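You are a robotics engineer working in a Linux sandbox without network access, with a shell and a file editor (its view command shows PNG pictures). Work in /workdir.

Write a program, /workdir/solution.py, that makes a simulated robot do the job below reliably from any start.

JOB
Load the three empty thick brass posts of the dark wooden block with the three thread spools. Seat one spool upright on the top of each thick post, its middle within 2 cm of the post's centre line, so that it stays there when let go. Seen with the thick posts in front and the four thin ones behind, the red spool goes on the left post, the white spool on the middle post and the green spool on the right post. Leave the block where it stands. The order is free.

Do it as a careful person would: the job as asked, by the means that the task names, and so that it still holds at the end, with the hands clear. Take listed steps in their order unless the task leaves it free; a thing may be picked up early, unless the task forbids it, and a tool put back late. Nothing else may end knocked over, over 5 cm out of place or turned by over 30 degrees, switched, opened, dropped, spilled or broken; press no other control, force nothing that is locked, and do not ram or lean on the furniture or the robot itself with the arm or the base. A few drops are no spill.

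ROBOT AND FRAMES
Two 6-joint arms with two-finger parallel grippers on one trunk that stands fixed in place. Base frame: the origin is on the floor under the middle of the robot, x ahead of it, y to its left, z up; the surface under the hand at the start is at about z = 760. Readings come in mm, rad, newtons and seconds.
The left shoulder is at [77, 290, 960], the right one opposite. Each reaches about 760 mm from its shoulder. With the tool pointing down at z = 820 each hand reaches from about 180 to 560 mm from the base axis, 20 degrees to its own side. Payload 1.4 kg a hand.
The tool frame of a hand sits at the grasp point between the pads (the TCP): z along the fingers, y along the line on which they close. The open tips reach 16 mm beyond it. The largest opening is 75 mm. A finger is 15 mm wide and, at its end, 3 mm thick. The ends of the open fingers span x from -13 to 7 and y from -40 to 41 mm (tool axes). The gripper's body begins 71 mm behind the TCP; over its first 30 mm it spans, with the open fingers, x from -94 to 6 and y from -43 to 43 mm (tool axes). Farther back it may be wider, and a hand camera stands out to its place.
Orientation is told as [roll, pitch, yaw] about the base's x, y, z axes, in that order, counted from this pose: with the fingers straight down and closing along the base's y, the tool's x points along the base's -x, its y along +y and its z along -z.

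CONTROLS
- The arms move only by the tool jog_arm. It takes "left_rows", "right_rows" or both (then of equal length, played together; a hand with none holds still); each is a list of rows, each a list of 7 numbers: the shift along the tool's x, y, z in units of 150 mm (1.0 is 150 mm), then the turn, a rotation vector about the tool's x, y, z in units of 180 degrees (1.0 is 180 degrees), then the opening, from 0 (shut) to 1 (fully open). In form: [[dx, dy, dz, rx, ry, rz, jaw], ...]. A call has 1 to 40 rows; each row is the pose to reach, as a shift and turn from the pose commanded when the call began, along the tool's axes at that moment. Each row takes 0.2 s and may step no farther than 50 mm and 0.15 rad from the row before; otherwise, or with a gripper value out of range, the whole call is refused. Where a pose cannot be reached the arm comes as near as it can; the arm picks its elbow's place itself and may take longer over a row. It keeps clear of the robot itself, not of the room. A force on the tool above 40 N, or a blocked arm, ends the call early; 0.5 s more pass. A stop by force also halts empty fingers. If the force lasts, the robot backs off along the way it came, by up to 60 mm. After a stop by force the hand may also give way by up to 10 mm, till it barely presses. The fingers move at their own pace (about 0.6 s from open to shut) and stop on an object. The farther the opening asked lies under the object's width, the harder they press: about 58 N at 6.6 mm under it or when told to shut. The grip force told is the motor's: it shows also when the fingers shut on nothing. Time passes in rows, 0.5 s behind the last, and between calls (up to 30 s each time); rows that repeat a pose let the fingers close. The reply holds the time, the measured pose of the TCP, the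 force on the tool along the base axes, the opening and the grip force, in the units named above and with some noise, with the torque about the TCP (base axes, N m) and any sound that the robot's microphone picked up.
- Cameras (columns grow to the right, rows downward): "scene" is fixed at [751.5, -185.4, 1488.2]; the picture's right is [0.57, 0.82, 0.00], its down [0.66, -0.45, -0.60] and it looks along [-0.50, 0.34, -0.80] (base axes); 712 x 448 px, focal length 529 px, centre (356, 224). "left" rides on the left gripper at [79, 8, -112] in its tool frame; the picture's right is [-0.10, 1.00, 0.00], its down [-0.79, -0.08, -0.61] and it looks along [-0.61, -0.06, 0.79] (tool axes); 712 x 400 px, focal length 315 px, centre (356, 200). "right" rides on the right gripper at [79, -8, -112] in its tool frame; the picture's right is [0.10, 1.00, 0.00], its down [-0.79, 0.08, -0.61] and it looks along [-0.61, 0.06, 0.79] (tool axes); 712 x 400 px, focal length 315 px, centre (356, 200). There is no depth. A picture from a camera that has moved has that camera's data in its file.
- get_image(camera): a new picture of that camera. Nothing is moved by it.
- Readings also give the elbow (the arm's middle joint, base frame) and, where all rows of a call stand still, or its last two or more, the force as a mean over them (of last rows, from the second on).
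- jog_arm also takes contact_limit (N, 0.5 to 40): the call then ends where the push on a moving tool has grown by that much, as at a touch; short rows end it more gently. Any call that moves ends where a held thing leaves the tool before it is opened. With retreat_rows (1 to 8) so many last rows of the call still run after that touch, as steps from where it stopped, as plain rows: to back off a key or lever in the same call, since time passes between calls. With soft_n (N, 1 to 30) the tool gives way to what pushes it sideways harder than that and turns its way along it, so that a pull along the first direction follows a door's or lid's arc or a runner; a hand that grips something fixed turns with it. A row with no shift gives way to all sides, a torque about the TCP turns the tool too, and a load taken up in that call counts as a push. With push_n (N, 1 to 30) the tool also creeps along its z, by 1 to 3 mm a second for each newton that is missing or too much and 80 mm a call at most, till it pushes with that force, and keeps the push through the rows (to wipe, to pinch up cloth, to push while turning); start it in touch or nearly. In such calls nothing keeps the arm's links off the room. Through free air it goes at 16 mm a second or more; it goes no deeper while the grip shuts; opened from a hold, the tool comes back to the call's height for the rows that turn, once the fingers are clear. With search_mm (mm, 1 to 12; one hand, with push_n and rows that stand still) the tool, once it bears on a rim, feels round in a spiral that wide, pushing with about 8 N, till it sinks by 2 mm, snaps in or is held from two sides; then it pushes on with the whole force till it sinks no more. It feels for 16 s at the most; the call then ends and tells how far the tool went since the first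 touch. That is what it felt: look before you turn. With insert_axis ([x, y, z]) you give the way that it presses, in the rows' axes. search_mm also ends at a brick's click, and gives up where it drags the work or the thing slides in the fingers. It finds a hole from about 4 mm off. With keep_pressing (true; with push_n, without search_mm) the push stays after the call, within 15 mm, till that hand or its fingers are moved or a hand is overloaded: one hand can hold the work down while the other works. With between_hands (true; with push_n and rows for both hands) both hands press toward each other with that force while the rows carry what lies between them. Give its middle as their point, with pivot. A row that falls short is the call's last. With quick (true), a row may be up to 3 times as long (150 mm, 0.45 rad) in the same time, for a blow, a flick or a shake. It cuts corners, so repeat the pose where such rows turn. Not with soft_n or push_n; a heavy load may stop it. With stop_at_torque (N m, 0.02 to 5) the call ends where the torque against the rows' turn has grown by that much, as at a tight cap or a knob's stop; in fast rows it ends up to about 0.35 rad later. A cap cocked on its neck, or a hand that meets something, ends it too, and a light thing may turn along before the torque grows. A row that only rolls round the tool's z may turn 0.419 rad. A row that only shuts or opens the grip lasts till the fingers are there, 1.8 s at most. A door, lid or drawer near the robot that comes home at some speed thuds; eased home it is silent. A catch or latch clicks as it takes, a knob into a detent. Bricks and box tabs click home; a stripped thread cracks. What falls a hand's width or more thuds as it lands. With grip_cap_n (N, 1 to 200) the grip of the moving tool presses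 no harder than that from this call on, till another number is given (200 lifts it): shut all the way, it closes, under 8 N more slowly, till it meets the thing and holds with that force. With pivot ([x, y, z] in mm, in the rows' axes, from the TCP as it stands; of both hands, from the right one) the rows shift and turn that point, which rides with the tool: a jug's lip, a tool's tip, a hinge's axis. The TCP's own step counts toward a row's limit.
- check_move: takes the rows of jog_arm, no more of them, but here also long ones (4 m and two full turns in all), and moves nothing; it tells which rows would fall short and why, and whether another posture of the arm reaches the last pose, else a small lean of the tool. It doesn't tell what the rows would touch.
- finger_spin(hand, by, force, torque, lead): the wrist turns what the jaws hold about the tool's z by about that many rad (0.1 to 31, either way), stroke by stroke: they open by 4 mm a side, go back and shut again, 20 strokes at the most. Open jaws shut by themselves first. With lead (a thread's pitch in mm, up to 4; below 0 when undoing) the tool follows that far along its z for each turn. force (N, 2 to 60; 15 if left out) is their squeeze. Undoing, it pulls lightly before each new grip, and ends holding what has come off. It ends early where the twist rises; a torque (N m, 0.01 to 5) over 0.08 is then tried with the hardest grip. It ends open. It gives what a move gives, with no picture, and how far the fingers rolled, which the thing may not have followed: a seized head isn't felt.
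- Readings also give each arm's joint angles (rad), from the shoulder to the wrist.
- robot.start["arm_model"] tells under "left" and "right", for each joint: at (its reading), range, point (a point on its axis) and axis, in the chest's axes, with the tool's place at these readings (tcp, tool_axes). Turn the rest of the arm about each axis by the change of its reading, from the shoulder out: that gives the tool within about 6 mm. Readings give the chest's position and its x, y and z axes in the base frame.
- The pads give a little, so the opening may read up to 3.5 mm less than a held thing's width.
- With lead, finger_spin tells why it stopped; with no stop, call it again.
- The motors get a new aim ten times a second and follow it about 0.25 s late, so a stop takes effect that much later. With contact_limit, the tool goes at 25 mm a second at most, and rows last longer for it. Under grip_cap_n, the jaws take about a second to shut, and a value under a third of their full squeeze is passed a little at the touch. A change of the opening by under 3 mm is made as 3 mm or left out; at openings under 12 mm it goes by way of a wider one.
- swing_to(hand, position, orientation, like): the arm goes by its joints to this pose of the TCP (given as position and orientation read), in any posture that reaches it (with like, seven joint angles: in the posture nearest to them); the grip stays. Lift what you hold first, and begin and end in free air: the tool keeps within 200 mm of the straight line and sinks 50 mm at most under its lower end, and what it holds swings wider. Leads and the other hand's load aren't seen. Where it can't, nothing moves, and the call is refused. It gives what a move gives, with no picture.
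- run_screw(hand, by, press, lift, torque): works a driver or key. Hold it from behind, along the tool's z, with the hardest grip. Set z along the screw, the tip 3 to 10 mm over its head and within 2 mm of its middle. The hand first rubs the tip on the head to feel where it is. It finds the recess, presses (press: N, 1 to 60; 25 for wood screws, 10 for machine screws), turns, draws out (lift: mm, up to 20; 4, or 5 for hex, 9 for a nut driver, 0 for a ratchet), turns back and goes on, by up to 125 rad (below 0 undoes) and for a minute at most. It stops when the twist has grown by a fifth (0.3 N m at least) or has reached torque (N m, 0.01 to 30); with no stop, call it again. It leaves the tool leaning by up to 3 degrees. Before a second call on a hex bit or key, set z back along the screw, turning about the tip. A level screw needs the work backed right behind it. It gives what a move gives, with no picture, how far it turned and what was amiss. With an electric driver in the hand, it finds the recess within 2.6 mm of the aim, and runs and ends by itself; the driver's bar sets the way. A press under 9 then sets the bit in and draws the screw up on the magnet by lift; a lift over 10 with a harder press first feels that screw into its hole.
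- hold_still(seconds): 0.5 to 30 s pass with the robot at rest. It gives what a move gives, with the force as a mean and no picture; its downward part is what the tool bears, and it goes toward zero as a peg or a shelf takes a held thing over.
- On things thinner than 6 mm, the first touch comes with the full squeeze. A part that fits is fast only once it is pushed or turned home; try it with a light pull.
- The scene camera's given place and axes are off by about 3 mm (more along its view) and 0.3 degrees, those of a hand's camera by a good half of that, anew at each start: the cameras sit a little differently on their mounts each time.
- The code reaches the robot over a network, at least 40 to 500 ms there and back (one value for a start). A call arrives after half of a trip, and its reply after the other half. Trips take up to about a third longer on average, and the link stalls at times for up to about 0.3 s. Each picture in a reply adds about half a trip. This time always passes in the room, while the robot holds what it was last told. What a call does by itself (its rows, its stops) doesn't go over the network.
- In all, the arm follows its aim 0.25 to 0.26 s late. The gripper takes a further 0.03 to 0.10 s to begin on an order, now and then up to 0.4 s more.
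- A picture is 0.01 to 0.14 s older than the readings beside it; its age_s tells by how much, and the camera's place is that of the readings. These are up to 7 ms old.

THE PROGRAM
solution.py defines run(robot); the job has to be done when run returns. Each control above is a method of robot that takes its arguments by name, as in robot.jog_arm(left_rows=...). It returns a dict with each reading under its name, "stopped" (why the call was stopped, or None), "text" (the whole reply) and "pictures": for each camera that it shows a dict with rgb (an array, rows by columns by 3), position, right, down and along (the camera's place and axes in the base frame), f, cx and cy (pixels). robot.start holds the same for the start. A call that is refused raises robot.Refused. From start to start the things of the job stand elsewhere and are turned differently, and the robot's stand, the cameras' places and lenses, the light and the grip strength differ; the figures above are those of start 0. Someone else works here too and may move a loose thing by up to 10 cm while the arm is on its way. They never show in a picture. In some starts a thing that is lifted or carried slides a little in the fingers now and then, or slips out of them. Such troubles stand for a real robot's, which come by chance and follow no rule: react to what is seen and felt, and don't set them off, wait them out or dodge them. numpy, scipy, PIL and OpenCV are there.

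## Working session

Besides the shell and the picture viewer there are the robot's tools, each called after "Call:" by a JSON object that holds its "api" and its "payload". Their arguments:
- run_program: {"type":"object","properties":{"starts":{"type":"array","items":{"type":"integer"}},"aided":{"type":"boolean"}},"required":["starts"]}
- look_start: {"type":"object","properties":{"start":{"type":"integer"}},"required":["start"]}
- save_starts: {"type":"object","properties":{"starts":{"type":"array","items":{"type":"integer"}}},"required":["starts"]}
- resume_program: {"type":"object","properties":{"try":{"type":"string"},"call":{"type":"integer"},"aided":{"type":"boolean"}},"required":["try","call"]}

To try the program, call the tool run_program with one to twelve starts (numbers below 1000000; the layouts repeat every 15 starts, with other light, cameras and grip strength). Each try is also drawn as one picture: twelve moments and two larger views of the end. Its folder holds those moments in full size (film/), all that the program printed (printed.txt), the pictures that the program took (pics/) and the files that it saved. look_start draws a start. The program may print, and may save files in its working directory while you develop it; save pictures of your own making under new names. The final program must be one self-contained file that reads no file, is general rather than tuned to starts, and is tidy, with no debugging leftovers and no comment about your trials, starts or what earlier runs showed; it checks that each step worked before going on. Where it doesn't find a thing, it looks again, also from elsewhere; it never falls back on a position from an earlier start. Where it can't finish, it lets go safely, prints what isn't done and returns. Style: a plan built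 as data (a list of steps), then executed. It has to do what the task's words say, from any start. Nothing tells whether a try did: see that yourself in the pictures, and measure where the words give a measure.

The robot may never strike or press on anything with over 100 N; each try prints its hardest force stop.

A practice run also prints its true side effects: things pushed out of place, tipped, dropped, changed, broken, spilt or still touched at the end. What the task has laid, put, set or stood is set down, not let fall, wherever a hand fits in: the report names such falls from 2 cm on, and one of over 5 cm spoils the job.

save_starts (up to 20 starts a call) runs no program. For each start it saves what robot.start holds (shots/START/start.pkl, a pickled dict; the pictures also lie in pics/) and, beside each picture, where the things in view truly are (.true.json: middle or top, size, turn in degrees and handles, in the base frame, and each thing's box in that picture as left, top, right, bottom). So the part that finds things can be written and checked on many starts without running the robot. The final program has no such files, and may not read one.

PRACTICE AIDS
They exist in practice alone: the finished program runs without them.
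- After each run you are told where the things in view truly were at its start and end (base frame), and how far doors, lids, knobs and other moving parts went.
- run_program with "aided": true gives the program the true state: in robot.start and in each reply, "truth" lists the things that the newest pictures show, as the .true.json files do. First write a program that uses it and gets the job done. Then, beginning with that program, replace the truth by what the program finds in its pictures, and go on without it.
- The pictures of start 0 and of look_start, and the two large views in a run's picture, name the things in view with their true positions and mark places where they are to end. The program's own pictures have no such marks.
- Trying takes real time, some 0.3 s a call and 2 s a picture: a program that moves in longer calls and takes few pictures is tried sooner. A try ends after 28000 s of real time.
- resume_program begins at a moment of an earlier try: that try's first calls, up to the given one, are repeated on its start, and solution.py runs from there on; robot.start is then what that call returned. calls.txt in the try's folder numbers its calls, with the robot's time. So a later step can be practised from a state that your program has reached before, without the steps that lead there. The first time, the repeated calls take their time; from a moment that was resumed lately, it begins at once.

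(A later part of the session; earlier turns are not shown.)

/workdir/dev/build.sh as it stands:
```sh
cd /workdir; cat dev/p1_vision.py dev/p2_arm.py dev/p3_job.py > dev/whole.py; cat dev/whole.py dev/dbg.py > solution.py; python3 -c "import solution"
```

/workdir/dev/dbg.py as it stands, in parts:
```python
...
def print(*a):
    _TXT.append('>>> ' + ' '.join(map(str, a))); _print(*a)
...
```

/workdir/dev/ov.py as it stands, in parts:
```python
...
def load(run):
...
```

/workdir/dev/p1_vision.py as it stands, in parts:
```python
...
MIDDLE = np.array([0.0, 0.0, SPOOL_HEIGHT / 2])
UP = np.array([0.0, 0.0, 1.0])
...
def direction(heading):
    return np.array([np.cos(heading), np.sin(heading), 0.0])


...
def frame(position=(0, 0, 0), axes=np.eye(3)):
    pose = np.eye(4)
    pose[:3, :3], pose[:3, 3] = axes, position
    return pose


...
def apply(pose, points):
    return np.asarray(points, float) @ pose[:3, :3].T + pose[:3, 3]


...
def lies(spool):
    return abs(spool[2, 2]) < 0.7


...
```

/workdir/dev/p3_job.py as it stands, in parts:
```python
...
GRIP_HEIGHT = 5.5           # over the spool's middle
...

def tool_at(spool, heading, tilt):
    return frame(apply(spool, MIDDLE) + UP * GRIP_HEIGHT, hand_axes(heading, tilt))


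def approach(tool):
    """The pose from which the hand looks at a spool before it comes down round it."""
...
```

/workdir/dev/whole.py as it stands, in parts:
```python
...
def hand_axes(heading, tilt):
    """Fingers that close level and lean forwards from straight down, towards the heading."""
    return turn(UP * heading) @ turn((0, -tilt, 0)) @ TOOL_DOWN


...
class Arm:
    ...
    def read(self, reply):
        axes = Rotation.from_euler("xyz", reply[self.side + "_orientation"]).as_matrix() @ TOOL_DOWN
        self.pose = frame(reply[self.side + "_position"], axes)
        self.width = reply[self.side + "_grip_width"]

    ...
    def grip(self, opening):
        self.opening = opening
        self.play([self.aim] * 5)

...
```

Call:
{"api": "run_program", "payload": {"starts": [27,2,4,8], "aided": true}}

```text
start 27: the program ran to its end; ended at 368 s after 176 calls; force stops 0; side effects: none; picture: runs/015_start27/film.png
truly, at the start (base frame, mm): thread spool middle [386.0, -2.0, 781.0], turned 176.0 degrees; stick pin stand middle [502.0, -88.0, 780.0], turned -90.0 degrees; thread spool middle [407.0, -83.0, 781.0], turned 23.0 degrees; thread spool middle [393.0, -152.0, 781.0], turned -118.0 degrees; glass bead middle [512.0, -233.0, 768.0], turned -90.0 degrees; glass bead middle [514.0, -220.0, 770.0], turned 11.0 degrees; glass bead middle [513.0, -202.0, 768.0], turned -90.0 degrees; glass bead middle [523.0, -210.0, 770.0], turned 69.0 degrees; glass bead middle [527.0, -252.0, 770.0], turned -55.0 degrees; bead dish middle [525.0, -225.0, 770.0], turned -90.0 degrees; glass bead middle [531.0, -239.0, 768.0], turned -90.0 degrees; glass bead middle [531.0, -198.0, 768.0], turned -90.0 degrees; glass bead middle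 [534.0, -217.0, 768.0], turned -90.0 degrees; glass bead middle [544.0, -239.0, 770.0], turned 38.0 degrees; glass bead middle [542.0, -204.0, 768.0], turned -90.0 degrees; glass bead middle [547.0, -216.0, 770.0], turned -82.0 degrees
truly, at the end (base frame, mm): thread spool middle [490.0, -46.0, 817.0], turned 165.0 degrees; stick pin stand middle [502.0, -88.0, 780.0], turned -90.0 degrees; thread spool middle [491.0, -87.0, 817.0], turned -129.0 degrees; thread spool middle [492.0, -130.0, 817.0], turned -119.0 degrees; spray bottle trigger middle [432.0, 458.0, 985.0], turned to -0.0 degrees (shut 0.0, open 20.0); sponge middle [400.0, 350.0, 776.0]; spray bottle middle [450.0, 490.0, 895.0], turned 60.0 degrees; glass bead middle [512.0, -233.0, 768.0], turned -90.0 degrees; glass bead middle [514.0, -220.0, 770.0], turned 11.0 degrees; glass bead middle [513.0, -202.0, 768.0], turned -90.0 degrees; glass bead middle [527.0, -252.0, 770.0], turned -55.0 degrees; glass bead middle [523.0, -210.0, 770.0], turned 69.0 degrees; bead dish middle [525.0, -225.0, 770.0], turned -90.0 degrees; glass bead middle [531.0, -239.0, 768.0], turned -90.0 degrees; rubber stamp middle [495.0, 121.0, 774.0], turned -87.0 degrees; glass bead middle [534.0, -217.0, 768.0], turned -90.0 degrees
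truly, parts that move: spray bottle trigger turns from 0 (shut) to 20 (open) degrees: -0 at the start, -0 to -0 on the way, -0 at the end
Setback: the white spool slipped out.
All three spools are seated.

start 2: the program ran to its end; ended at 258 s after 169 calls; force stops 0; side effects: none; picture: runs/015_start2/film.png
truly, at the start (base frame, mm): thread spool middle [400.0, 90.0, 781.0], turned 110.0 degrees; stick pin stand middle [502.0, 12.0, 780.0], turned -90.0 degrees; thread spool middle [404.0, 28.0, 781.0], turned 46.0 degrees; thread spool middle [381.0, -113.0, 781.0], turned -79.0 degrees; spray bottle trigger middle [432.0, 558.0, 985.0], turned to -0.0 degrees (shut 0.0, open 20.0); sponge middle [400.0, 450.0, 776.0]; spray bottle middle [450.0, 590.0, 895.0], turned 60.0 degrees; glass bead middle [512.0, -133.0, 768.0], turned -90.0 degrees; glass bead middle [514.0, -120.0, 770.0], turned 11.0 degrees; glass bead middle [513.0, -102.0, 768.0], turned -90.0 degrees; glass bead middle [523.0, -110.0, 770.0], turned 69.0 degrees; glass bead middle [527.0, -152.0, 770.0], turned -55.0 degrees; bead dish middle [525.0, -125.0, 770.0], turned -90.0 degrees; glass bead middle [531.0, -139.0, 768.0], turned -90.0 degrees; glass bead middle [531.0, -98.0, 768.0], turned -90.0 degrees; glass bead middle [534.0, -117.0, 768.0], turned -90.0 degrees
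truly, at the end (base frame, mm): thread spool middle [493.0, 54.0, 817.0], turned -99.0 degrees; stick pin stand middle [503.0, 12.0, 780.0], turned -91.0 degrees; thread spool middle [491.0, 12.0, 817.0], turned 27.0 degrees; thread spool middle [491.0, -29.0, 817.0], turned -72.0 degrees; sponge middle [400.0, 450.0, 776.0]; spray bottle trigger middle [432.0, 558.0, 985.0], turned to -0.0 degrees (shut 0.0, open 20.0); rubber stamp middle [495.0, 221.0, 774.0], turned -87.0 degrees; tassel chain middle [507.0, -356.0, 764.0], turned to 0.0 degrees (shut 0.0, open 75.0); tassel chain middle [511.0, -347.0, 764.0], turned to 0.0 degrees (shut 0.0, open 75.0); rubber stamp middle [499.0, 173.0, 774.0], turned -98.0 degrees; tassel chain middle [505.0, -376.0, 764.0], turned to 0.0 degrees (shut 0.0, open 75.0); tassel chain middle [509.0, -365.0, 764.0], turned to 0.0 degrees (shut 0.0, open 75.0); tassel chain middle [507.0, -385.0, 764.0], turned to 0.0 degrees (shut 0.0, open 75.0); tassel chain middle [508.0, -395.0, 764.0], turned to 0.0 degrees (shut 0.0, open 75.0); tassel chain middle [505.0, -404.0, 764.0], turned to 0.0 degrees (shut 0.0, open 75.0); tassel chain middle [526.0, -357.0, 764.0], turned to 0.0 degrees (shut 0.0, open 75.0)
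truly, parts that move: spray bottle trigger turns from 0 (shut) to 20 (open) degrees: -0 at the start, -0 to -0 on the way, -0 at the end; tassel chain turns from 0 (shut) to 75 (open) degrees: 0 at the start, 0 to 0 on the way, 0 at the end; tassel chain turns from 0 (shut) to 75 (open) degrees: 0 at the start, 0 to 0 on the way, 0 at the end; tassel chain turns from 0 (shut) to 75 (open) degrees: 0 at the start, 0 to 0 on the way, 0 at the end; tassel chain turns from 0 (shut) to 75 (open) degrees: 0 at the start, 0 to 0 on the way, 0 at the end; tassel chain turns from 0 (shut) to 75 (open) degrees: 0 at the start, 0 to 0 on the way, 0 at the end; tassel chain turns from 0 (shut) to 75 (open) degrees: 0 at the start, 0 to 0 on the way, 0 at the end; tassel chain turns from 0 (shut) to 75 (open) degrees: 0 at the start, 0 to 0 on the way, 0 at the end
Setback: the red spool slipped out.
All three spools are seated.

start 4: the program ran to its end; ended at 325 s after 194 calls; force stops 0; side effects: none; picture: runs/015_start4/film.png
truly, at the start (base frame, mm): thread spool middle [363.0, 82.0, 781.0], turned -103.0 degrees; stick pin stand middle [452.0, -38.0, 780.0], turned -90.0 degrees; thread spool middle [350.0, 8.0, 781.0], turned 105.0 degrees; thread spool middle [353.0, -142.0, 781.0], turned -96.0 degrees; rubber stamp middle [445.0, 75.0, 774.0], turned -84.0 degrees; rubber stamp middle [449.0, 123.0, 774.0], turned -98.0 degrees; rubber stamp middle [445.0, 171.0, 774.0], turned -87.0 degrees; glass bead middle [463.0, -152.0, 768.0], turned -90.0 degrees; glass bead middle [464.0, -170.0, 770.0], turned 11.0 degrees; glass bead middle [462.0, -183.0, 768.0], turned -90.0 degrees; glass bead middle [473.0, -160.0, 770.0], turned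 69.0 degrees; glass bead middle [481.0, -148.0, 768.0], turned -90.0 degrees; bead dish middle [475.0, -175.0, 770.0], turned -90.0 degrees; glass bead middle [484.0, -167.0, 768.0], turned -90.0 degrees; glass bead middle [477.0, -202.0, 770.0], turned -55.0 degrees; glass bead middle [481.0, -189.0, 768.0], turned -90.0 degrees
truly, at the end (base frame, mm): thread spool middle [441.0, 4.0, 817.0], turned -150.0 degrees; stick pin stand middle [452.0, -38.0, 780.0], turned -90.0 degrees; thread spool middle [441.0, -38.0, 817.0], turned 94.0 degrees; thread spool middle [441.0, -81.0, 817.0], turned -80.0 degrees; spray bottle trigger middle [382.0, 508.0, 985.0], turned to -0.0 degrees (shut 0.0, open 20.0); sponge middle [350.0, 400.0, 776.0]; rubber stamp middle [445.0, 171.0, 774.0], turned -87.0 degrees; glass bead middle [462.0, -183.0, 768.0], turned -90.0 degrees; tassel chain middle [461.0, -397.0, 764.0], turned to 0.0 degrees (shut 0.0, open 75.0); tassel chain middle [457.0, -406.0, 764.0], turned to 0.0 degrees (shut 0.0, open 75.0); glass bead middle [477.0, -202.0, 770.0], turned -55.0 degrees; card blank middle [488.0, -295.0, 760.0], turned -88.0 degrees; glass bead middle [464.0, -170.0, 770.0], turned 11.0 degrees; tassel chain middle [459.0, -415.0, 764.0], turned to 0.0 degrees (shut 0.0, open 75.0); tassel chain middle [455.0, -426.0, 764.0], turned to 0.0 degrees (shut 0.0, open 75.0); spray bottle middle [400.0, 540.0, 895.0], turned 60.0 degrees
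truly, parts that move: tassel chain turns from 0 (shut) to 75 (open) degrees: 0 at the start, 0 to 0 on the way, 0 at the end; tassel chain turns from 0 (shut) to 75 (open) degrees: 0 at the start, 0 to 0 on the way, 0 at the end; tassel chain turns from 0 (shut) to 75 (open) degrees: 0 at the start, 0 to 0 on the way, 0 at the end; tassel chain turns from 0 (shut) to 75 (open) degrees: 0 at the start, 0 to 0 on the way, 0 at the end; tassel chain turns from 0 (shut) to 75 (open) degrees: 0 at the start, 0 to 0 on the way, 0 at the end; tassel chain turns from 0 (shut) to 75 (open) degrees: 0 at the start, 0 to 0 on the way, 0 at the end; spray bottle trigger turns from 0 (shut) to 20 (open) degrees: -0 at the start, -0 to -0 on the way, -0 at the end
Setback: the red spool slipped out.
Setback: the left arm stopped: stopped in row 3 (left hand): the held thing left the tool; the commanded pose is now the measured one.
All three spools are seated.

start 8: the program ran to its end; ended at 168 s after 114 calls; force stops 0; side effects: none; picture: runs/015_start8/film.png
truly, at the start (base frame, mm): thread spool middle [387.0, 52.0, 781.0], turned 111.0 degrees; stick pin stand middle [502.0, -38.0, 780.0], turned -90.0 degrees; thread spool middle [387.0, -68.0, 781.0], turned 10.0 degrees; thread spool middle [362.0, -161.0, 781.0], turned 179.0 degrees; sponge middle [400.0, 400.0, 776.0]; spray bottle middle [450.0, 540.0, 895.0], turned 60.0 degrees; glass bead middle [514.0, -170.0, 770.0], turned 11.0 degrees; glass bead middle [513.0, -152.0, 768.0], turned -90.0 degrees; glass bead middle [512.0, -183.0, 768.0], turned -90.0 degrees; glass bead middle [523.0, -160.0, 770.0], turned 69.0 degrees; bead dish middle [525.0, -175.0, 770.0], turned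 -90.0 degrees; glass bead middle [527.0, -202.0, 770.0], turned -55.0 degrees; glass bead middle [531.0, -148.0, 768.0], turned -90.0 degrees; glass bead middle [531.0, -189.0, 768.0], turned -90.0 degrees; glass bead middle [534.0, -167.0, 768.0], turned -90.0 degrees; glass bead middle [542.0, -154.0, 768.0], turned -90.0 degrees
truly, at the end (base frame, mm): thread spool middle [492.0, 3.0, 817.0], turned 98.0 degrees; stick pin stand middle [502.0, -38.0, 780.0], turned -90.0 degrees; thread spool middle [490.0, -38.0, 817.0], turned 5.0 degrees; thread spool middle [492.0, -80.0, 817.0], turned 177.0 degrees; sponge middle [400.0, 400.0, 776.0]; spray bottle trigger middle [432.0, 508.0, 985.0], turned to -0.0 degrees (shut 0.0, open 20.0); rubber stamp middle [495.0, 171.0, 774.0], turned -87.0 degrees; spray bottle middle [450.0, 540.0, 895.0], turned 60.0 degrees; glass bead middle [512.0, -183.0, 768.0], turned -90.0 degrees; tassel chain middle [511.0, -397.0, 764.0], turned to 0.0 degrees (shut 0.0, open 75.0); tassel chain middle [507.0, -406.0, 764.0], turned to 0.0 degrees (shut 0.0, open 75.0); glass bead middle [514.0, -170.0, 770.0], turned 11.0 degrees; glass bead middle [527.0, -202.0, 770.0], turned -55.0 degrees; tassel chain middle [509.0, -415.0, 764.0], turned to 0.0 degrees (shut 0.0, open 75.0); card blank middle [538.0, -295.0, 760.0], turned -88.0 degrees; tassel chain middle [505.0, -426.0, 764.0], turned to 0.0 degrees (shut 0.0, open 75.0)
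truly, parts that move: tassel chain turns from 0 (shut) to 75 (open) degrees: 0 at the start, 0 to 0 on the way, 0 at the end; tassel chain turns from 0 (shut) to 75 (open) degrees: 0 at the start, 0 to 0 on the way, 0 at the end; tassel chain turns from 0 (shut) to 75 (open) degrees: 0 at the start, 0 to 0 on the way, 0 at the end; tassel chain turns from 0 (shut) to 75 (open) degrees: 0 at the start, 0 to 0 on the way, 0 at the end; tassel chain turns from 0 (shut) to 75 (open) degrees: 0 at the start, 0 to 0 on the way, 0 at the end; spray bottle trigger turns from 0 (shut) to 20 (open) degrees: -0 at the start, -0 to -0 on the way, -0 at the end
Setback: the white spool slipped out.
All three spools are seated.
```

```bash
cd /workdir; for s in 27 4; do echo == $s; grep -v -E " (hold|pick|seat) q" runs/015_start$s/notes.txt | cut -c1-200; done
```

```text
== 27
  3 t  5.3 survey bl[0.67, 0.34] sg0.19 sw0.19 sr0.09 gr0.84 wh0.87 re0.8 [] green[ 382. -140.  782.] white[396. -71. 782.] red[375.  11. 782.] block [492.5 -77.1 760. ]
  6 t 18.7 near q0.91 white=white [0.99, 0.91, 0.82]
17 SABOTAGE row 1 of 4
>>> Setback: the white spool slipped out.
 20 t 44.5 survey la0.66 sg0.2 sw0.2 sr0.11 gr0.95 wh0.91 re0.9 [] green[ 382. -140.  782.] white[ 432. -114.  774.]L128 red[375.  11. 782.] block [492.6 -77.1 760. ] T[442.0, -126.0, 774.0]t90
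 22 t 54.5 near q0.78 white=white [1.0, 1.0, 1.02]
 22 t 54.5 inspect 1.0 [ 0.7 -0.7  0. ] T[442.0, -126.0, 774.0]t90
 24 t 59.9 survey ho1.0 la0.66 sg0.19 sw0.19 sr0.09 gr0.95 wh0.91 re0.9 [] green[ 382. -140.  782.] white[ 432. -114.  774.]L128 red[375.  11. 782.] block [492.6 -77.1 760.1] T[442.0, -126.0, 774.0]t9
 27 t 76.2 near q0.83 white=white [1.0, 1.0, 0.99]
 43 t104.4 put [ 290.  -160.   773.6] [ 0.2 -1.  -0. ]
 44 t106.6 released
 47 t114.3 survey la0.68 sg0.19 sw0.18 sr0.09 gr0.95 wh0.91 re0.9 [] green[ 382. -140.  782.] white[ 282. -164.  774.]L102 red[375.  11. 782.] block [492.6 -77.  760.1] T[294.0, -177.0, 774.0]t90
 49 t127.5 near q0.79 white=white [1.01, 1.02, 1.04]
 49 t127.5 inspect 0.99 [ 0.2 -1.   0.1] T[294.0, -177.0, 774.0]t90
 51 t133.5 survey ho0.99 la0.68 sg0.19 sw0.19 sr0.09 gr0.95 wh0.91 re0.9 [] green[ 382. -140.  782.] white[ 282. -164.  774.]L102 red[375.  11. 782.] block [492.6 -77.1 760.1] T[294.0, -177.0, 774.0]t
 54 t147.3 near q0.88 white=white [0.99, 1.0, 1.01]
 76 t189.2 put [354.  -64.  784.7] [-0.1  0.3  0.9]
 77 t191.4 released
 80 t199.7 survey la0.68 sg0.2 sw0.18 sr0.1 gr0.85 wh0.84 re0.8 [] green[ 382. -140.  782.] white[351. -67. 782.] red[375.  11. 782.] block [492.5 -77.1 760.2]
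 82 t205.7 near q0.81 white=white [0.71, 0.52, 0.44]
 82 t205.7 inspect 0.41 [0. 0. 1.]
 84 t209.8 survey ho0.41 la0.74 sg0.19 sw0.19 sr0.11 gr0.85 wh0.85 re0.79 [] green[ 382. -140.  782.] white[351. -67. 782.] red[375.  11. 782.] block [492.2 -77.  760.2]
 87 t220.8 near q0.90 white=white [0.96, 0.91, 0.88]
117 t267.7 released
119 t270.0 after  [] green[ 382. -140.  782.] red[375.  11. 782.] block [492.2 -77.  760.2] TRUE[ 0.4  1.3 -0.6]t0
121 t275.4 survey sw0.83 la0.7 sg0.12 sr0.14 gr0.85 re0.8 ['w'] green[ 382. -140.  782.] red[375.  11. 782.] block [492.3 -77.2 760.2]
124 t282.4 near q0.84 red=red [0.79, 0.18, 0.15]
147 t316.0 released
149 t318.2 after  ['w'] green[ 382. -140.  782.] block [492.3 -77.2 760.2] TRUE[-0.6  0.3 -0.6]t0
151 t323.6 survey sr0.8 la0.7 sg0.17 sw0.84 gr0.85 ['w', 'r'] green[ 382. -140.  782.] block [492.5 -77.4 760.2]
154 t330.2 near q0.86 green=green [0.24, 0.27, 0.1]
172 t360.2 released
174 t362.5 after  ['w', 'r']  block [492.5 -77.4 760.2] TRUE[ 1.4  0.3 -0.6]t0
176 t367.0 survey sg0.84 la0.68 sw0.82 sr0.8 ['g', 'w', 'r']  block [493.  -77.6 760.2]
>>> All three spools are seated.
cpu 72.0
== 4
  3 t  4.6 survey bl[0.77, 0.48] sr0.08 sg0.09 sw0.12 re0.9 gr0.91 wh0.94 [] red[363.  85. 781.] green[ 353. -139.  781.] white[350.  11. 781.] block [452.4 -35.4 760.1]
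  6 t 15.7 near q0.83 white=white [0.54, 0.4, 0.35]
 29 t 42.6 released
 31 t 44.6 after  [] red[363.  85. 781.] green[ 353. -139.  781.] block [452.4 -35.4 760.1] TRUE[ 0.4  0.3 -0.6]t0
 33 t 48.4 survey sw0.94 la0.76 sr0.08 sg0.08 re0.89 gr0.91 ['w'] red[363.  85. 781.] green[ 353. -139.  781.] block [452.5 -35.5 760.1]
 36 t 54.8 near q0.80 red=red [0.81, 0.19, 0.16]
44 SABOTAGE row 3 of 6
>>> Setback: the red spool slipped out.
 47 t 72.6 survey la0.73 sr0.12 sg0.09 sw0.94 re0.84 gr1.01 ['w'] red[394.  62. 774.]L137 green[ 353. -139.  781.] block [452.8 -35.8 760.2] T[393.0, 59.0, 774.0]t90
 49 t 79.9 near q0.76 red=red [0.84, 0.27, 0.27]
 49 t 79.9 inspect 1.0 [ 0.7 -0.7 -0.1] T[393.0, 59.0, 774.0]t90
 51 t 83.3 survey ho1.0 la0.73 sr0.12 sg0.08 sw0.94 re0.84 gr1.01 ['w'] red[394.  62. 774.]L137 green[ 353. -139.  781.] block [452.8 -35.8 760.3] T[393.0, 59.0, 774.0]t90
 54 t 91.2 near q0.82 red=red [0.86, 0.28, 0.27]
 69 t115.4 put [322.   32.  773.6] [-0.4 -0.9 -0. ]
 70 t117.2 released
 73 t125.4 survey la0.74 sr0.09 sg0.07 sw0.94 re0.77 gr1.01 ['w'] red[320.  34. 774.]L60 green[ 353. -139.  781.] block [452.9 -35.8 760.4] T[320.0, 31.0, 774.0]t90
 75 t133.4 near q0.73 red=red [0.73, 0.23, 0.22]
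 75 t133.4 inspect 0.31 [-0.4 -0.9 -0.1] T[320.0, 31.0, 774.0]t90
 77 t137.5 survey ho0.31 la0.74 sr0.1 sg0.08 sw0.94 re0.76 gr1.01 ['w'] red[320.  34. 774.]L60 green[ 353. -139.  781.] block [452.9 -35.8 760.5] T[320.0, 31.0, 774.0]t90
 80 t149.9 near q0.76 red=red [0.88, 0.28, 0.27]
 92 STOP stopped in row 3 (left hand): the held thing left the tool; the commanded pose is now the measured one
>>> Setback: the left arm stopped: stopped in row 3 (left hand): the held thing left the tool; the commanded pose is now the measured one.
 94 t170.3 survey la0.74 sr0.1 sg0.08 sw0.94 re0.7 gr1.01 ['w'] red[320.  35. 774.]L72 green[ 353. -139.  781.] block [452.9 -35.9 760.5] T[320.0, 31.0, 774.0]t90
 96 t178.7 near q0.75 red=red [0.71, 0.22, 0.21]
 96 t178.7 inspect 0.47 [-0.4 -0.9 -0.1] T[320.0, 31.0, 774.0]t90
 98 t183.3 survey ho0.47 la0.75 sr0.09 sg0.08 sw0.94 re0.7 gr1.01 ['w'] red[320.  35. 774.]L72 green[ 353. -139.  781.] block [452.9 -35.9 760.6] T[320.0, 31.0, 774.0]t90
101 t195.5 near q0.78 red=red [0.83, 0.24, 0.23]
120 t221.0 put [322.  -32.  785.3] [ 0.  -0.4  0.9]
121 t222.9 released
124 t229.9 survey la0.75 sr0.1 sg0.09 sw0.94 re0.88 gr0.91 ['w'] red[319. -13. 781.] green[ 353. -139.  781.] block [453.  -35.9 760.7]
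126 t235.2 near q0.89 red=red [0.47, 0.14, 0.08]
126 t235.2 inspect 0.13 [ 0.  -0.1  1. ]
128 t239.3 survey ho0.13 la0.75 sr0.09 sg0.1 sw0.94 re0.88 gr0.9 ['w'] red[319. -13. 781.] green[ 353. -139.  781.] block [453.  -36.  760.8]
131 t245.2 near q0.82 red=red [0.8, 0.18, 0.16]
162 t279.6 released
164 t281.5 after  ['w'] green[ 353. -139.  781.] block [453.  -36.  760.8] TRUE[ 0.4  0.3 -0.6]t0
166 t285.6 survey sr0.86 la0.72 sg0.08 sw0.95 gr0.91 ['r', 'w'] green[ 353. -139.  781.] block [453.1 -36.  760.8]
169 t290.9 near q0.89 green=green [0.17, 0.2, 0.08]
190 t318.6 released
192 t320.5 after  ['r', 'w']  block [453.1 -36.  760.8] TRUE[ 0.4 -0.7 -0.6]t0
194 t325.0 survey sg0.89 la0.67 sr0.85 sw0.92 ['r', 'g', 'w']  block [453.2 -36.2 760.9]
>>> All three spools are seated.
cpu 64.9
```

```bash
cd /workdir; awk '$1>=80 && $1<=122' runs/015_start4/notes.txt | cut -c1-160; sed -n '88,95p' runs/015_start4/calls.txt | cut -c1-200; for s in 2 8; do echo == $s; grep -v -E " (hold|pick|seat|survey|after) " runs/015_start$s/notes.txt | cut -c1-160; done; python3 - <<'E'
import pickle
for e in pickle.load(open('/workdir/runs/015_start4/log.pkl','rb')):
    if e['tag']=='play' and 80<e['n']<125: print(e['n'],e['rows'],e['width'],end=' | ')
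E
```

```text
 80 t149.9 near q0.76 red=red [0.88, 0.28, 0.27]
 83 t153.8 pick q0.71 red left miss [-21.1  -2.1  -0.3] err [ 7.4 11.4  8.8]
 87 t157.5 pick q0.69 red left miss [-1.6 -1.4 -2.5] err [7.2 9.1 7.3]
 90 t160.0 pick q0.73 red left miss [-1.9  0.8 -0.2] err [7.3 9.  6.8]
 92 STOP stopped in row 3 (left hand): the held thing left the tool; the commanded pose is now the measured one
 94 t170.3 survey la0.74 sr0.1 sg0.08 sw0.94 re0.7 gr1.01 ['w'] red[320.  35. 774.]L72 green[ 353. -139.  781.] block [452.9 -35.9 760.5] T[320.0, 31.0, 774.0]t
 96 t178.7 near q0.75 red=red [0.71, 0.22, 0.21]
 96 t178.7 inspect 0.47 [-0.4 -0.9 -0.1] T[320.0, 31.0, 774.0]t90
 98 t183.3 survey ho0.47 la0.75 sr0.09 sg0.08 sw0.94 re0.7 gr1.01 ['w'] red[320.  35. 774.]L72 green[ 353. -139.  781.] block [452.9 -35.9 760.6] T[320.0, 31.0,
101 t195.5 near q0.78 red=red [0.83, 0.24, 0.23]
104 t199.5 pick q0.73 red left miss [-28.4  -3.1  -2.2] err [9.5 9.  9.6]
106 t201.8 pick q0.72 red left miss [-1.3 -1.7 -0.6] err [11.3  7.9  8.9]
109 t205.8 hold q0.62 w25.9 mid [10.   1.   2.2] lean [32.   0.2]
112 t212.4 hold q0.65 w25.9 mid [11.4  0.8  2.4] lean [30.5 -0.6]
120 t221.0 put [322.  -32.  785.3] [ 0.  -0.4  0.9]
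121 t222.9 released
88 159.0 s jog_arm
89 160.0 s jog_arm
90 160.2 s get_image
91 162.3 s jog_arm
92 163.8 s jog_arm
93 170.3 s jog_arm
94 170.5 s get_image
95 178.7 s jog_arm
== 2
  6 t 16.1 near q0.84 white=white [0.53, 0.39, 0.33]
 29 t 40.4 released
 36 t 51.7 near q0.86 red=red [0.87, 0.18, 0.15]
46 SABOTAGE row 3 of 5
>>> Setback: the red spool slipped out.
 51 t 77.3 near q0.85 red=red [0.93, 0.26, 0.24]
 51 t 77.3 inspect 0.42 [-1.  -0.1  0. ] T[447.0, 93.0, 774.0]t90
 56 t 89.9 near q0.82 red=red [0.96, 0.28, 0.26]
 73 t110.4 put [386.    0.  773.6] [-0.9 -0.5 -0. ]
 74 t112.6 released
 79 t127.0 near q0.80 red=red [0.81, 0.22, 0.22]
 79 t127.0 inspect 0.54 [-0.9 -0.5 -0. ] T[387.0, 1.0, 774.0]t90
 84 t144.3 near q0.84 red=red [0.87, 0.28, 0.26]
103 t171.4 put [418.   64.  783.9] [ 0.2 -0.1  1. ]
104 t173.6 released
109 t183.6 near q0.89 red=red [0.83, 0.22, 0.18]
109 t183.6 inspect 0.13 [0. 0. 1.]
114 t193.1 near q0.86 red=red [0.85, 0.18, 0.15]
137 t218.4 released
144 t229.2 near q0.91 green=green [0.17, 0.19, 0.07]
165 t252.2 released
>>> All three spools are seated.
cpu 55.4
== 8
  6 t 16.6 near q0.88 white=white [0.83, 0.75, 0.75]
14 SABOTAGE row 0 of 6
>>> Setback: the white spool slipped out.
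 19 t 40.3 near q0.83 white=white [0.66, 0.52, 0.47]
 19 t 40.3 inspect 0.4 [-0. -0.  1.]
 24 t 51.1 near q0.79 white=white [0.63, 0.49, 0.43]
 51 t 81.7 released
 58 t 93.2 near q0.77 red=red [0.7, 0.13, 0.11]
 79 t120.3 released
 86 t132.5 near q0.85 green=green [0.18, 0.22, 0.08]
110 t161.7 released
>>> All three spools are seated.
cpu 32.9
81 7 63.6 | 82 1 63.6 | 84 4 63.6 | 85 1 63.6 | 86 1 63.6 | 88 1 63.6 | 89 1 63.6 | 91 5 25.7 | 92 3 0.0 | 93 29 0.0 | 95 17 75.0 | 97 17 75.0 | 99 26 63.7 | 102 7 63.7 | 103 2 63.7 | 105 6 63.7 | 107 5 25.9 | 108 4 25.9 | 111 19 25.9 | 113 3 25.9 | 114 2 25.9 | 115 1 25.9 | 116 1 25.9 | 117 1 25.9 | 118 1 25.9 | 119 1 25.9 | 120 1 25.9 | 121 5 47.9 | 122 6 47.9 | 123 22 47.9 | 
```

```bash
cd /workdir; python3 - <<'E'
p='/workdir/dev/p3_job.py';s=open(p).read()
s=s.replace('''def tool_at(spool, heading, tilt):
    return frame(apply(spool, MIDDLE) + UP * GRIP_HEIGHT, hand_axes(heading, tilt))
''','''def tool_at(spool, heading, tilt):
    """The hand's pose for a grip. Leaning backwards, the fingers have to be well on one flange to hold."""
    ahead, up = (0, GRIP_HEIGHT) if tilt >= 0 else (13, GRIP_HEIGHT) if lies(spool) else (-4, 12)
    return frame(apply(spool, MIDDLE) + ahead * direction(heading) + up * UP, hand_axes(heading, tilt))
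''')
open(p,'w').write(s)
E
sh dev/build.sh
```

```text
(no output)
```

Call:
{"api": "run_program", "payload": {"starts": [1,3,5,6,7], "aided": true}}

```text
start 1: the program ran to its end; ended at 324 s after 180 calls; force stops 0; side effects: none; picture: runs/016_start1/film.png
truly, at the start (base frame, mm): thread spool middle [387.0, 78.0, 781.0], turned -28.0 degrees; stick pin stand middle [502.0, -38.0, 780.0], turned -90.0 degrees; thread spool middle [402.0, 6.0, 781.0], turned -118.0 degrees; thread spool middle [400.0, -89.0, 781.0], turned 180.0 degrees; glass bead middle [514.0, -170.0, 770.0], turned 11.0 degrees; glass bead middle [512.0, -183.0, 768.0], turned -90.0 degrees; glass bead middle [513.0, -152.0, 768.0], turned -90.0 degrees; rubber stamp middle [495.0, 75.0, 774.0], turned -84.0 degrees; glass bead middle [523.0, -160.0, 770.0], turned 69.0 degrees; rubber stamp middle [499.0, 123.0, 774.0], turned -98.0 degrees; bead dish middle [525.0, -175.0, 770.0], turned -90.0 degrees; glass bead middle [527.0, -202.0, 770.0], turned -55.0 degrees; glass bead middle [531.0, -189.0, 768.0], turned -90.0 degrees; glass bead middle [531.0, -148.0, 768.0], turned -90.0 degrees; rubber stamp middle [495.0, 171.0, 774.0], turned -87.0 degrees; glass bead middle [534.0, -167.0, 768.0], turned -90.0 degrees
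truly, at the end (base frame, mm): thread spool middle [493.0, 3.0, 817.0], turned 52.0 degrees; stick pin stand middle [502.0, -38.0, 780.0], turned -90.0 degrees; thread spool middle [491.0, -39.0, 817.0], turned -120.0 degrees; thread spool middle [492.0, -81.0, 817.0], turned 175.0 degrees; sponge middle [400.0, 400.0, 776.0]; spray bottle trigger middle [432.0, 508.0, 985.0], turned to -0.0 degrees (shut 0.0, open 20.0); rubber stamp middle [495.0, 171.0, 774.0], turned -87.0 degrees; spray bottle middle [450.0, 540.0, 895.0], turned 60.0 degrees; glass bead middle [512.0, -183.0, 768.0], turned -90.0 degrees; tassel chain middle [511.0, -397.0, 764.0], turned to 0.0 degrees (shut 0.0, open 75.0); tassel chain middle [507.0, -406.0, 764.0], turned to 0.0 degrees (shut 0.0, open 75.0); glass bead middle [514.0, -170.0, 770.0], turned 11.0 degrees; glass bead middle [527.0, -202.0, 770.0], turned -55.0 degrees; tassel chain middle [509.0, -415.0, 764.0], turned to 0.0 degrees (shut 0.0, open 75.0); tassel chain middle [505.0, -426.0, 764.0], turned to 0.0 degrees (shut 0.0, open 75.0); card blank middle [538.0, -295.0, 760.0], turned -88.0 degrees
truly, parts that move: tassel chain turns from 0 (shut) to 75 (open) degrees: 0 at the start, 0 to 0 on the way, 0 at the end; tassel chain turns from 0 (shut) to 75 (open) degrees: 0 at the start, 0 to 0 on the way, 0 at the end; tassel chain turns from 0 (shut) to 75 (open) degrees: 0 at the start, 0 to 0 on the way, 0 at the end; tassel chain turns from 0 (shut) to 75 (open) degrees: 0 at the start, 0 to 0 on the way, 0 at the end; tassel chain turns from 0 (shut) to 75 (open) degrees: 0 at the start, 0 to 0 on the way, 0 at the end; spray bottle trigger turns from 0 (shut) to 20 (open) degrees: -0 at the start, -0 to -0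 on the way, -0 at the end
Setback: the red spool is no longer where it was.
Setback: the red spool slipped out.
All three spools are seated.

start 3: the program ran to its end; ended at 180 s after 106 calls; force stops 0; side effects: thread spool tipped; thread spool was dropped, not set down; picture: runs/016_start3/film.png
truly, at the start (base frame, mm): thread spool middle [359.0, 121.0, 781.0], turned -54.0 degrees; stick pin stand middle [452.0, -38.0, 780.0], turned -90.0 degrees; thread spool middle [363.0, 63.0, 781.0], turned 35.0 degrees; thread spool middle [358.0, -69.0, 781.0], turned -37.0 degrees; glass bead middle [462.0, -183.0, 768.0], turned -90.0 degrees; glass bead middle [464.0, -170.0, 770.0], turned 11.0 degrees; glass bead middle [463.0, -152.0, 768.0], turned -90.0 degrees; glass bead middle [473.0, -160.0, 770.0], turned 69.0 degrees; glass bead middle [477.0, -202.0, 770.0], turned -55.0 degrees; bead dish middle [475.0, -175.0, 770.0], turned -90.0 degrees; glass bead middle [481.0, -189.0, 768.0], turned -90.0 degrees; glass bead middle [484.0, -167.0, 768.0], turned -90.0 degrees; glass bead middle [481.0, -148.0, 768.0], turned -90.0 degrees; glass bead middle [494.0, -189.0, 770.0], turned 38.0 degrees; glass bead middle [492.0, -154.0, 768.0], turned -90.0 degrees; glass bead middle [497.0, -166.0, 770.0], turned -82.0 degrees
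truly, at the end (base frame, mm): thread spool middle [441.0, 4.0, 817.0], turned -55.0 degrees; stick pin stand middle [452.0, -38.0, 780.0], turned -90.0 degrees; thread spool middle [441.0, -38.0, 817.0], turned 11.0 degrees; thread spool middle [416.0, -61.0, 781.0], turned -147.0 degrees; spray bottle trigger middle [382.0, 508.0, 985.0], turned to -0.0 degrees (shut 0.0, open 20.0); sponge middle [350.0, 400.0, 776.0]; rubber stamp middle [445.0, 171.0, 774.0], turned -87.0 degrees; glass bead middle [462.0, -183.0, 768.0], turned -90.0 degrees; tassel chain middle [461.0, -397.0, 764.0], turned to 0.0 degrees (shut 0.0, open 75.0); glass bead middle [477.0, -202.0, 770.0], turned -55.0 degrees; tassel chain middle [457.0, -406.0, 764.0], turned to 0.0 degrees (shut 0.0, open 75.0); spray bottle middle [400.0, 540.0, 895.0], turned 60.0 degrees; glass bead middle [464.0, -170.0, 770.0], turned 11.0 degrees; card blank middle [488.0, -295.0, 760.0], turned -88.0 degrees; tassel chain middle [459.0, -415.0, 764.0], turned to 0.0 degrees (shut 0.0, open 75.0); tassel chain middle [455.0, -426.0, 764.0], turned to 0.0 degrees (shut 0.0, open 75.0)
truly, parts that move: tassel chain turns from 0 (shut) to 75 (open) degrees: 0 at the start, 0 to 0 on the way, 0 at the end; tassel chain turns from 0 (shut) to 75 (open) degrees: 0 at the start, 0 to 0 on the way, 0 at the end; tassel chain turns from 0 (shut) to 75 (open) degrees: 0 at the start, 0 to 0 on the way, 0 at the end; tassel chain turns from 0 (shut) to 75 (open) degrees: 0 at the start, 0 to 0 on the way, 0 at the end; spray bottle trigger turns from 0 (shut) to 20 (open) degrees: -0 at the start, -0 to -0 on the way, -0 at the end; press crank turns from 0 (shut) to 360 (open) degrees: 0 at the start, 0 to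 0 on the way, 0 at the end; press bed slides from 0 (shut) to 165 (open) mm: 0 at the start, 0 to 0 on the way, 0 at the end
Setback: the green spool slipped out.
Not seated: green.

start 5: the program ran to its end; ended at 257 s after 142 calls; force stops 0; side effects: none; picture: runs/016_start5/film.png
truly, at the start (base frame, mm): thread spool middle [408.0, 62.0, 781.0], turned -145.0 degrees; stick pin stand middle [502.0, -88.0, 780.0], turned -90.0 degrees; thread spool middle [386.0, -68.0, 781.0], turned 134.0 degrees; thread spool middle [392.0, -175.0, 781.0], turned -71.0 degrees; spray bottle trigger middle [432.0, 458.0, 985.0], turned to -0.0 degrees (shut 0.0, open 20.0); spray bottle middle [450.0, 490.0, 895.0], turned 60.0 degrees; sponge middle [400.0, 350.0, 776.0]; glass bead middle [513.0, -202.0, 768.0], turned -90.0 degrees; glass bead middle [514.0, -220.0, 770.0], turned 11.0 degrees; glass bead middle [512.0, -233.0, 768.0], turned -90.0 degrees; glass bead middle [523.0, -210.0, 770.0], turned 69.0 degrees; glass bead middle [531.0, -198.0, 768.0], turned -90.0 degrees; bead dish middle [525.0, -225.0, 770.0], turned -90.0 degrees; glass bead middle [534.0, -217.0, 768.0], turned -90.0 degrees; glass bead middle [527.0, -252.0, 770.0], turned -55.0 degrees; glass bead middle [531.0, -239.0, 768.0], turned -90.0 degrees
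truly, at the end (base frame, mm): thread spool middle [490.0, -46.0, 817.0], turned -160.0 degrees; stick pin stand middle [502.0, -88.0, 780.0], turned -90.0 degrees; thread spool middle [490.0, -89.0, 817.0], turned -156.0 degrees; thread spool middle [490.0, -131.0, 817.0], turned 1.0 degrees; spray bottle trigger middle [432.0, 458.0, 985.0], turned to -0.0 degrees (shut 0.0, open 20.0); sponge middle [400.0, 350.0, 776.0]; spray bottle middle [450.0, 490.0, 895.0], turned 60.0 degrees; glass bead middle [512.0, -233.0, 768.0], turned -90.0 degrees; glass bead middle [514.0, -220.0, 770.0], turned 11.0 degrees; glass bead middle [513.0, -202.0, 768.0], turned -90.0 degrees; glass bead middle [527.0, -252.0, 770.0], turned -55.0 degrees; glass bead middle [523.0, -210.0, 770.0], turned 69.0 degrees; bead dish middle [525.0, -225.0, 770.0], turned -90.0 degrees; glass bead middle [531.0, -239.0, 768.0], turned -90.0 degrees; glass bead middle [534.0, -217.0, 768.0], turned -90.0 degrees; glass bead middle [531.0, -198.0, 768.0], turned -90.0 degrees
truly, parts that move: spray bottle trigger turns from 0 (shut) to 20 (open) degrees: -0 at the start, -0 to -0 on the way, -0 at the end
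Setback: the block is no longer where it was.
Setback: the white spool is no longer where it was.
Setback: the green spool slipped out.
All three spools are seated.

start 6: the program ran to its end; ended at 271 s after 137 calls; force stops 0; side effects: thread spool tipped; thread spool was dropped, not set down; picture: runs/016_start6/film.png
truly, at the start (base frame, mm): thread spool middle [299.0, 36.0, 781.0], turned 31.0 degrees; stick pin stand middle [452.0, -88.0, 780.0], turned -90.0 degrees; thread spool middle [328.0, -51.0, 781.0], turned 149.0 degrees; thread spool middle [328.0, -97.0, 781.0], turned 175.0 degrees; rubber stamp middle [445.0, 25.0, 774.0], turned -84.0 degrees; rubber stamp middle [449.0, 73.0, 774.0], turned -98.0 degrees; rubber stamp middle [445.0, 121.0, 774.0], turned -87.0 degrees; glass bead middle [462.0, -233.0, 768.0], turned -90.0 degrees; glass bead middle [464.0, -220.0, 770.0], turned 11.0 degrees; glass bead middle [463.0, -202.0, 768.0], turned -90.0 degrees; glass bead middle [473.0, -210.0, 770.0], turned 69.0 degrees; glass bead middle [477.0, -252.0, 770.0], turned -55.0 degrees; bead dish middle [475.0, -225.0, 770.0], turned -90.0 degrees; glass bead middle [481.0, -239.0, 768.0], turned -90.0 degrees; glass bead middle [484.0, -217.0, 768.0], turned -90.0 degrees; glass bead middle [481.0, -198.0, 768.0], turned -90.0 degrees
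truly, at the end (base frame, mm): thread spool middle [412.0, -35.0, 781.0], turned 100.0 degrees; stick pin stand middle [452.0, -88.0, 780.0], turned -90.0 degrees; thread spool middle [440.0, -87.0, 817.0], turned -165.0 degrees; thread spool middle [440.0, -130.0, 817.0], turned 175.0 degrees; spray bottle trigger middle [382.0, 458.0, 985.0], turned to -0.0 degrees (shut 0.0, open 20.0); sponge middle [350.0, 350.0, 776.0]; spray bottle middle [400.0, 490.0, 895.0], turned 60.0 degrees; glass bead middle [462.0, -233.0, 768.0], turned -90.0 degrees; glass bead middle [464.0, -220.0, 770.0], turned 11.0 degrees; glass bead middle [477.0, -252.0, 770.0], turned -55.0 degrees; glass bead middle [463.0, -202.0, 768.0], turned -90.0 degrees; glass bead middle [473.0, -210.0, 770.0], turned 69.0 degrees; glass bead middle [481.0, -239.0, 768.0], turned -90.0 degrees; bead dish middle [475.0, -225.0, 770.0], turned -90.0 degrees; glass bead middle [484.0, -217.0, 768.0], turned -90.0 degrees; glass bead middle [494.0, -239.0, 770.0], turned 38.0 degrees
truly, parts that move: press bed slides from 0 (shut) to 165 (open) mm: 0 at the start, 0 to 0 on the way, 0 at the end; press crank turns from 0 (shut) to 360 (open) degrees: 0 at the start, 0 to 0 on the way, 0 at the end; sprung roller yoke slides from 0 (shut) to 9 (open) mm: -0 at the start, -0 to -0 on the way, -0 at the end; press roller turns from 0 (shut) to 360 (open) degrees: -0 at the start, -0 to -0 on the way, -0 at the end; spray bottle trigger turns from 0 (shut) to 20 (open) degrees: -0 at the start, -0 to -0 on the way, -0 at the end
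Setback: the red spool slipped out.
Not seated: red.

start 7: the program ran to its end; ended at 295 s after 172 calls; force stops 0; side effects: none; picture: runs/016_start7/film.png
truly, at the start (base frame, mm): thread spool middle [331.0, 91.0, 781.0], turned -115.0 degrees; stick pin stand middle [452.0, 12.0, 780.0], turned -90.0 degrees; thread spool middle [346.0, 23.0, 781.0], turned -78.0 degrees; thread spool middle [355.0, -54.0, 781.0], turned -150.0 degrees; glass bead middle [462.0, -133.0, 768.0], turned -90.0 degrees; glass bead middle [464.0, -120.0, 770.0], turned 11.0 degrees; glass bead middle [463.0, -102.0, 768.0], turned -90.0 degrees; glass bead middle [473.0, -110.0, 770.0], turned 69.0 degrees; glass bead middle [477.0, -152.0, 770.0], turned -55.0 degrees; bead dish middle [475.0, -125.0, 770.0], turned -90.0 degrees; glass bead middle [481.0, -139.0, 768.0], turned -90.0 degrees; glass bead middle [481.0, -98.0, 768.0], turned -90.0 degrees; rubber stamp middle [445.0, 125.0, 774.0], turned -84.0 degrees; glass bead middle [484.0, -117.0, 768.0], turned -90.0 degrees; glass bead middle [494.0, -139.0, 770.0], turned 38.0 degrees; glass bead middle [492.0, -104.0, 768.0], turned -90.0 degrees
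truly, at the end (base frame, mm): thread spool middle [441.0, 55.0, 817.0], turned -111.0 degrees; stick pin stand middle [452.0, 12.0, 780.0], turned -90.0 degrees; thread spool middle [441.0, 13.0, 817.0], turned -93.0 degrees; thread spool middle [442.0, -30.0, 817.0], turned -150.0 degrees; sponge middle [350.0, 450.0, 776.0]; rubber stamp middle [445.0, 221.0, 774.0], turned -87.0 degrees; tassel chain middle [457.0, -356.0, 764.0], turned to 0.0 degrees (shut 0.0, open 75.0); rubber stamp middle [449.0, 173.0, 774.0], turned -98.0 degrees; tassel chain middle [461.0, -347.0, 764.0], turned to 0.0 degrees (shut 0.0, open 75.0); tassel chain middle [459.0, -365.0, 764.0], turned to 0.0 degrees (shut 0.0, open 75.0); tassel chain middle [455.0, -376.0, 764.0], turned to 0.0 degrees (shut 0.0, open 75.0); tassel chain middle [457.0, -385.0, 764.0], turned to 0.0 degrees (shut 0.0, open 75.0); tassel chain middle [458.0, -395.0, 764.0], turned to 0.0 degrees (shut 0.0, open 75.0); tassel chain middle [455.0, -404.0, 764.0], turned to 0.0 degrees (shut 0.0, open 75.0); tassel chain middle [476.0, -357.0, 764.0], turned to 0.0 degrees (shut 0.0, open 75.0); tassel chain middle [479.0, -348.0, 764.0], turned to 0.0 degrees (shut 0.0, open 75.0)
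truly, parts that move: tassel chain turns from 0 (shut) to 75 (open) degrees: 0 at the start, 0 to 0 on the way, 0 at the end; tassel chain turns from 0 (shut) to 75 (open) degrees: 0 at the start, 0 to 0 on the way, 0 at the end; tassel chain turns from 0 (shut) to 75 (open) degrees: 0 at the start, 0 to 0 on the way, 0 at the end; tassel chain turns from 0 (shut) to 75 (open) degrees: 0 at the start, 0 to 0 on the way, 0 at the end; tassel chain turns from 0 (shut) to 75 (open) degrees: 0 at the start, 0 to 0 on the way, 0 at the end; tassel chain turns from 0 (shut) to 75 (open) degrees: 0 at the start, 0 to 0 on the way, 0 at the end; tassel chain turns from 0 (shut) to 75 (open) degrees: 0 at the start, 0 to 0 on the way, 0 at the end; tassel chain turns from 0 (shut) to 75 (open) degrees: 0 at the start, 0 to 0 on the way, 0 at the end
Setback: the white spool slipped out.
All three spools are seated.
```

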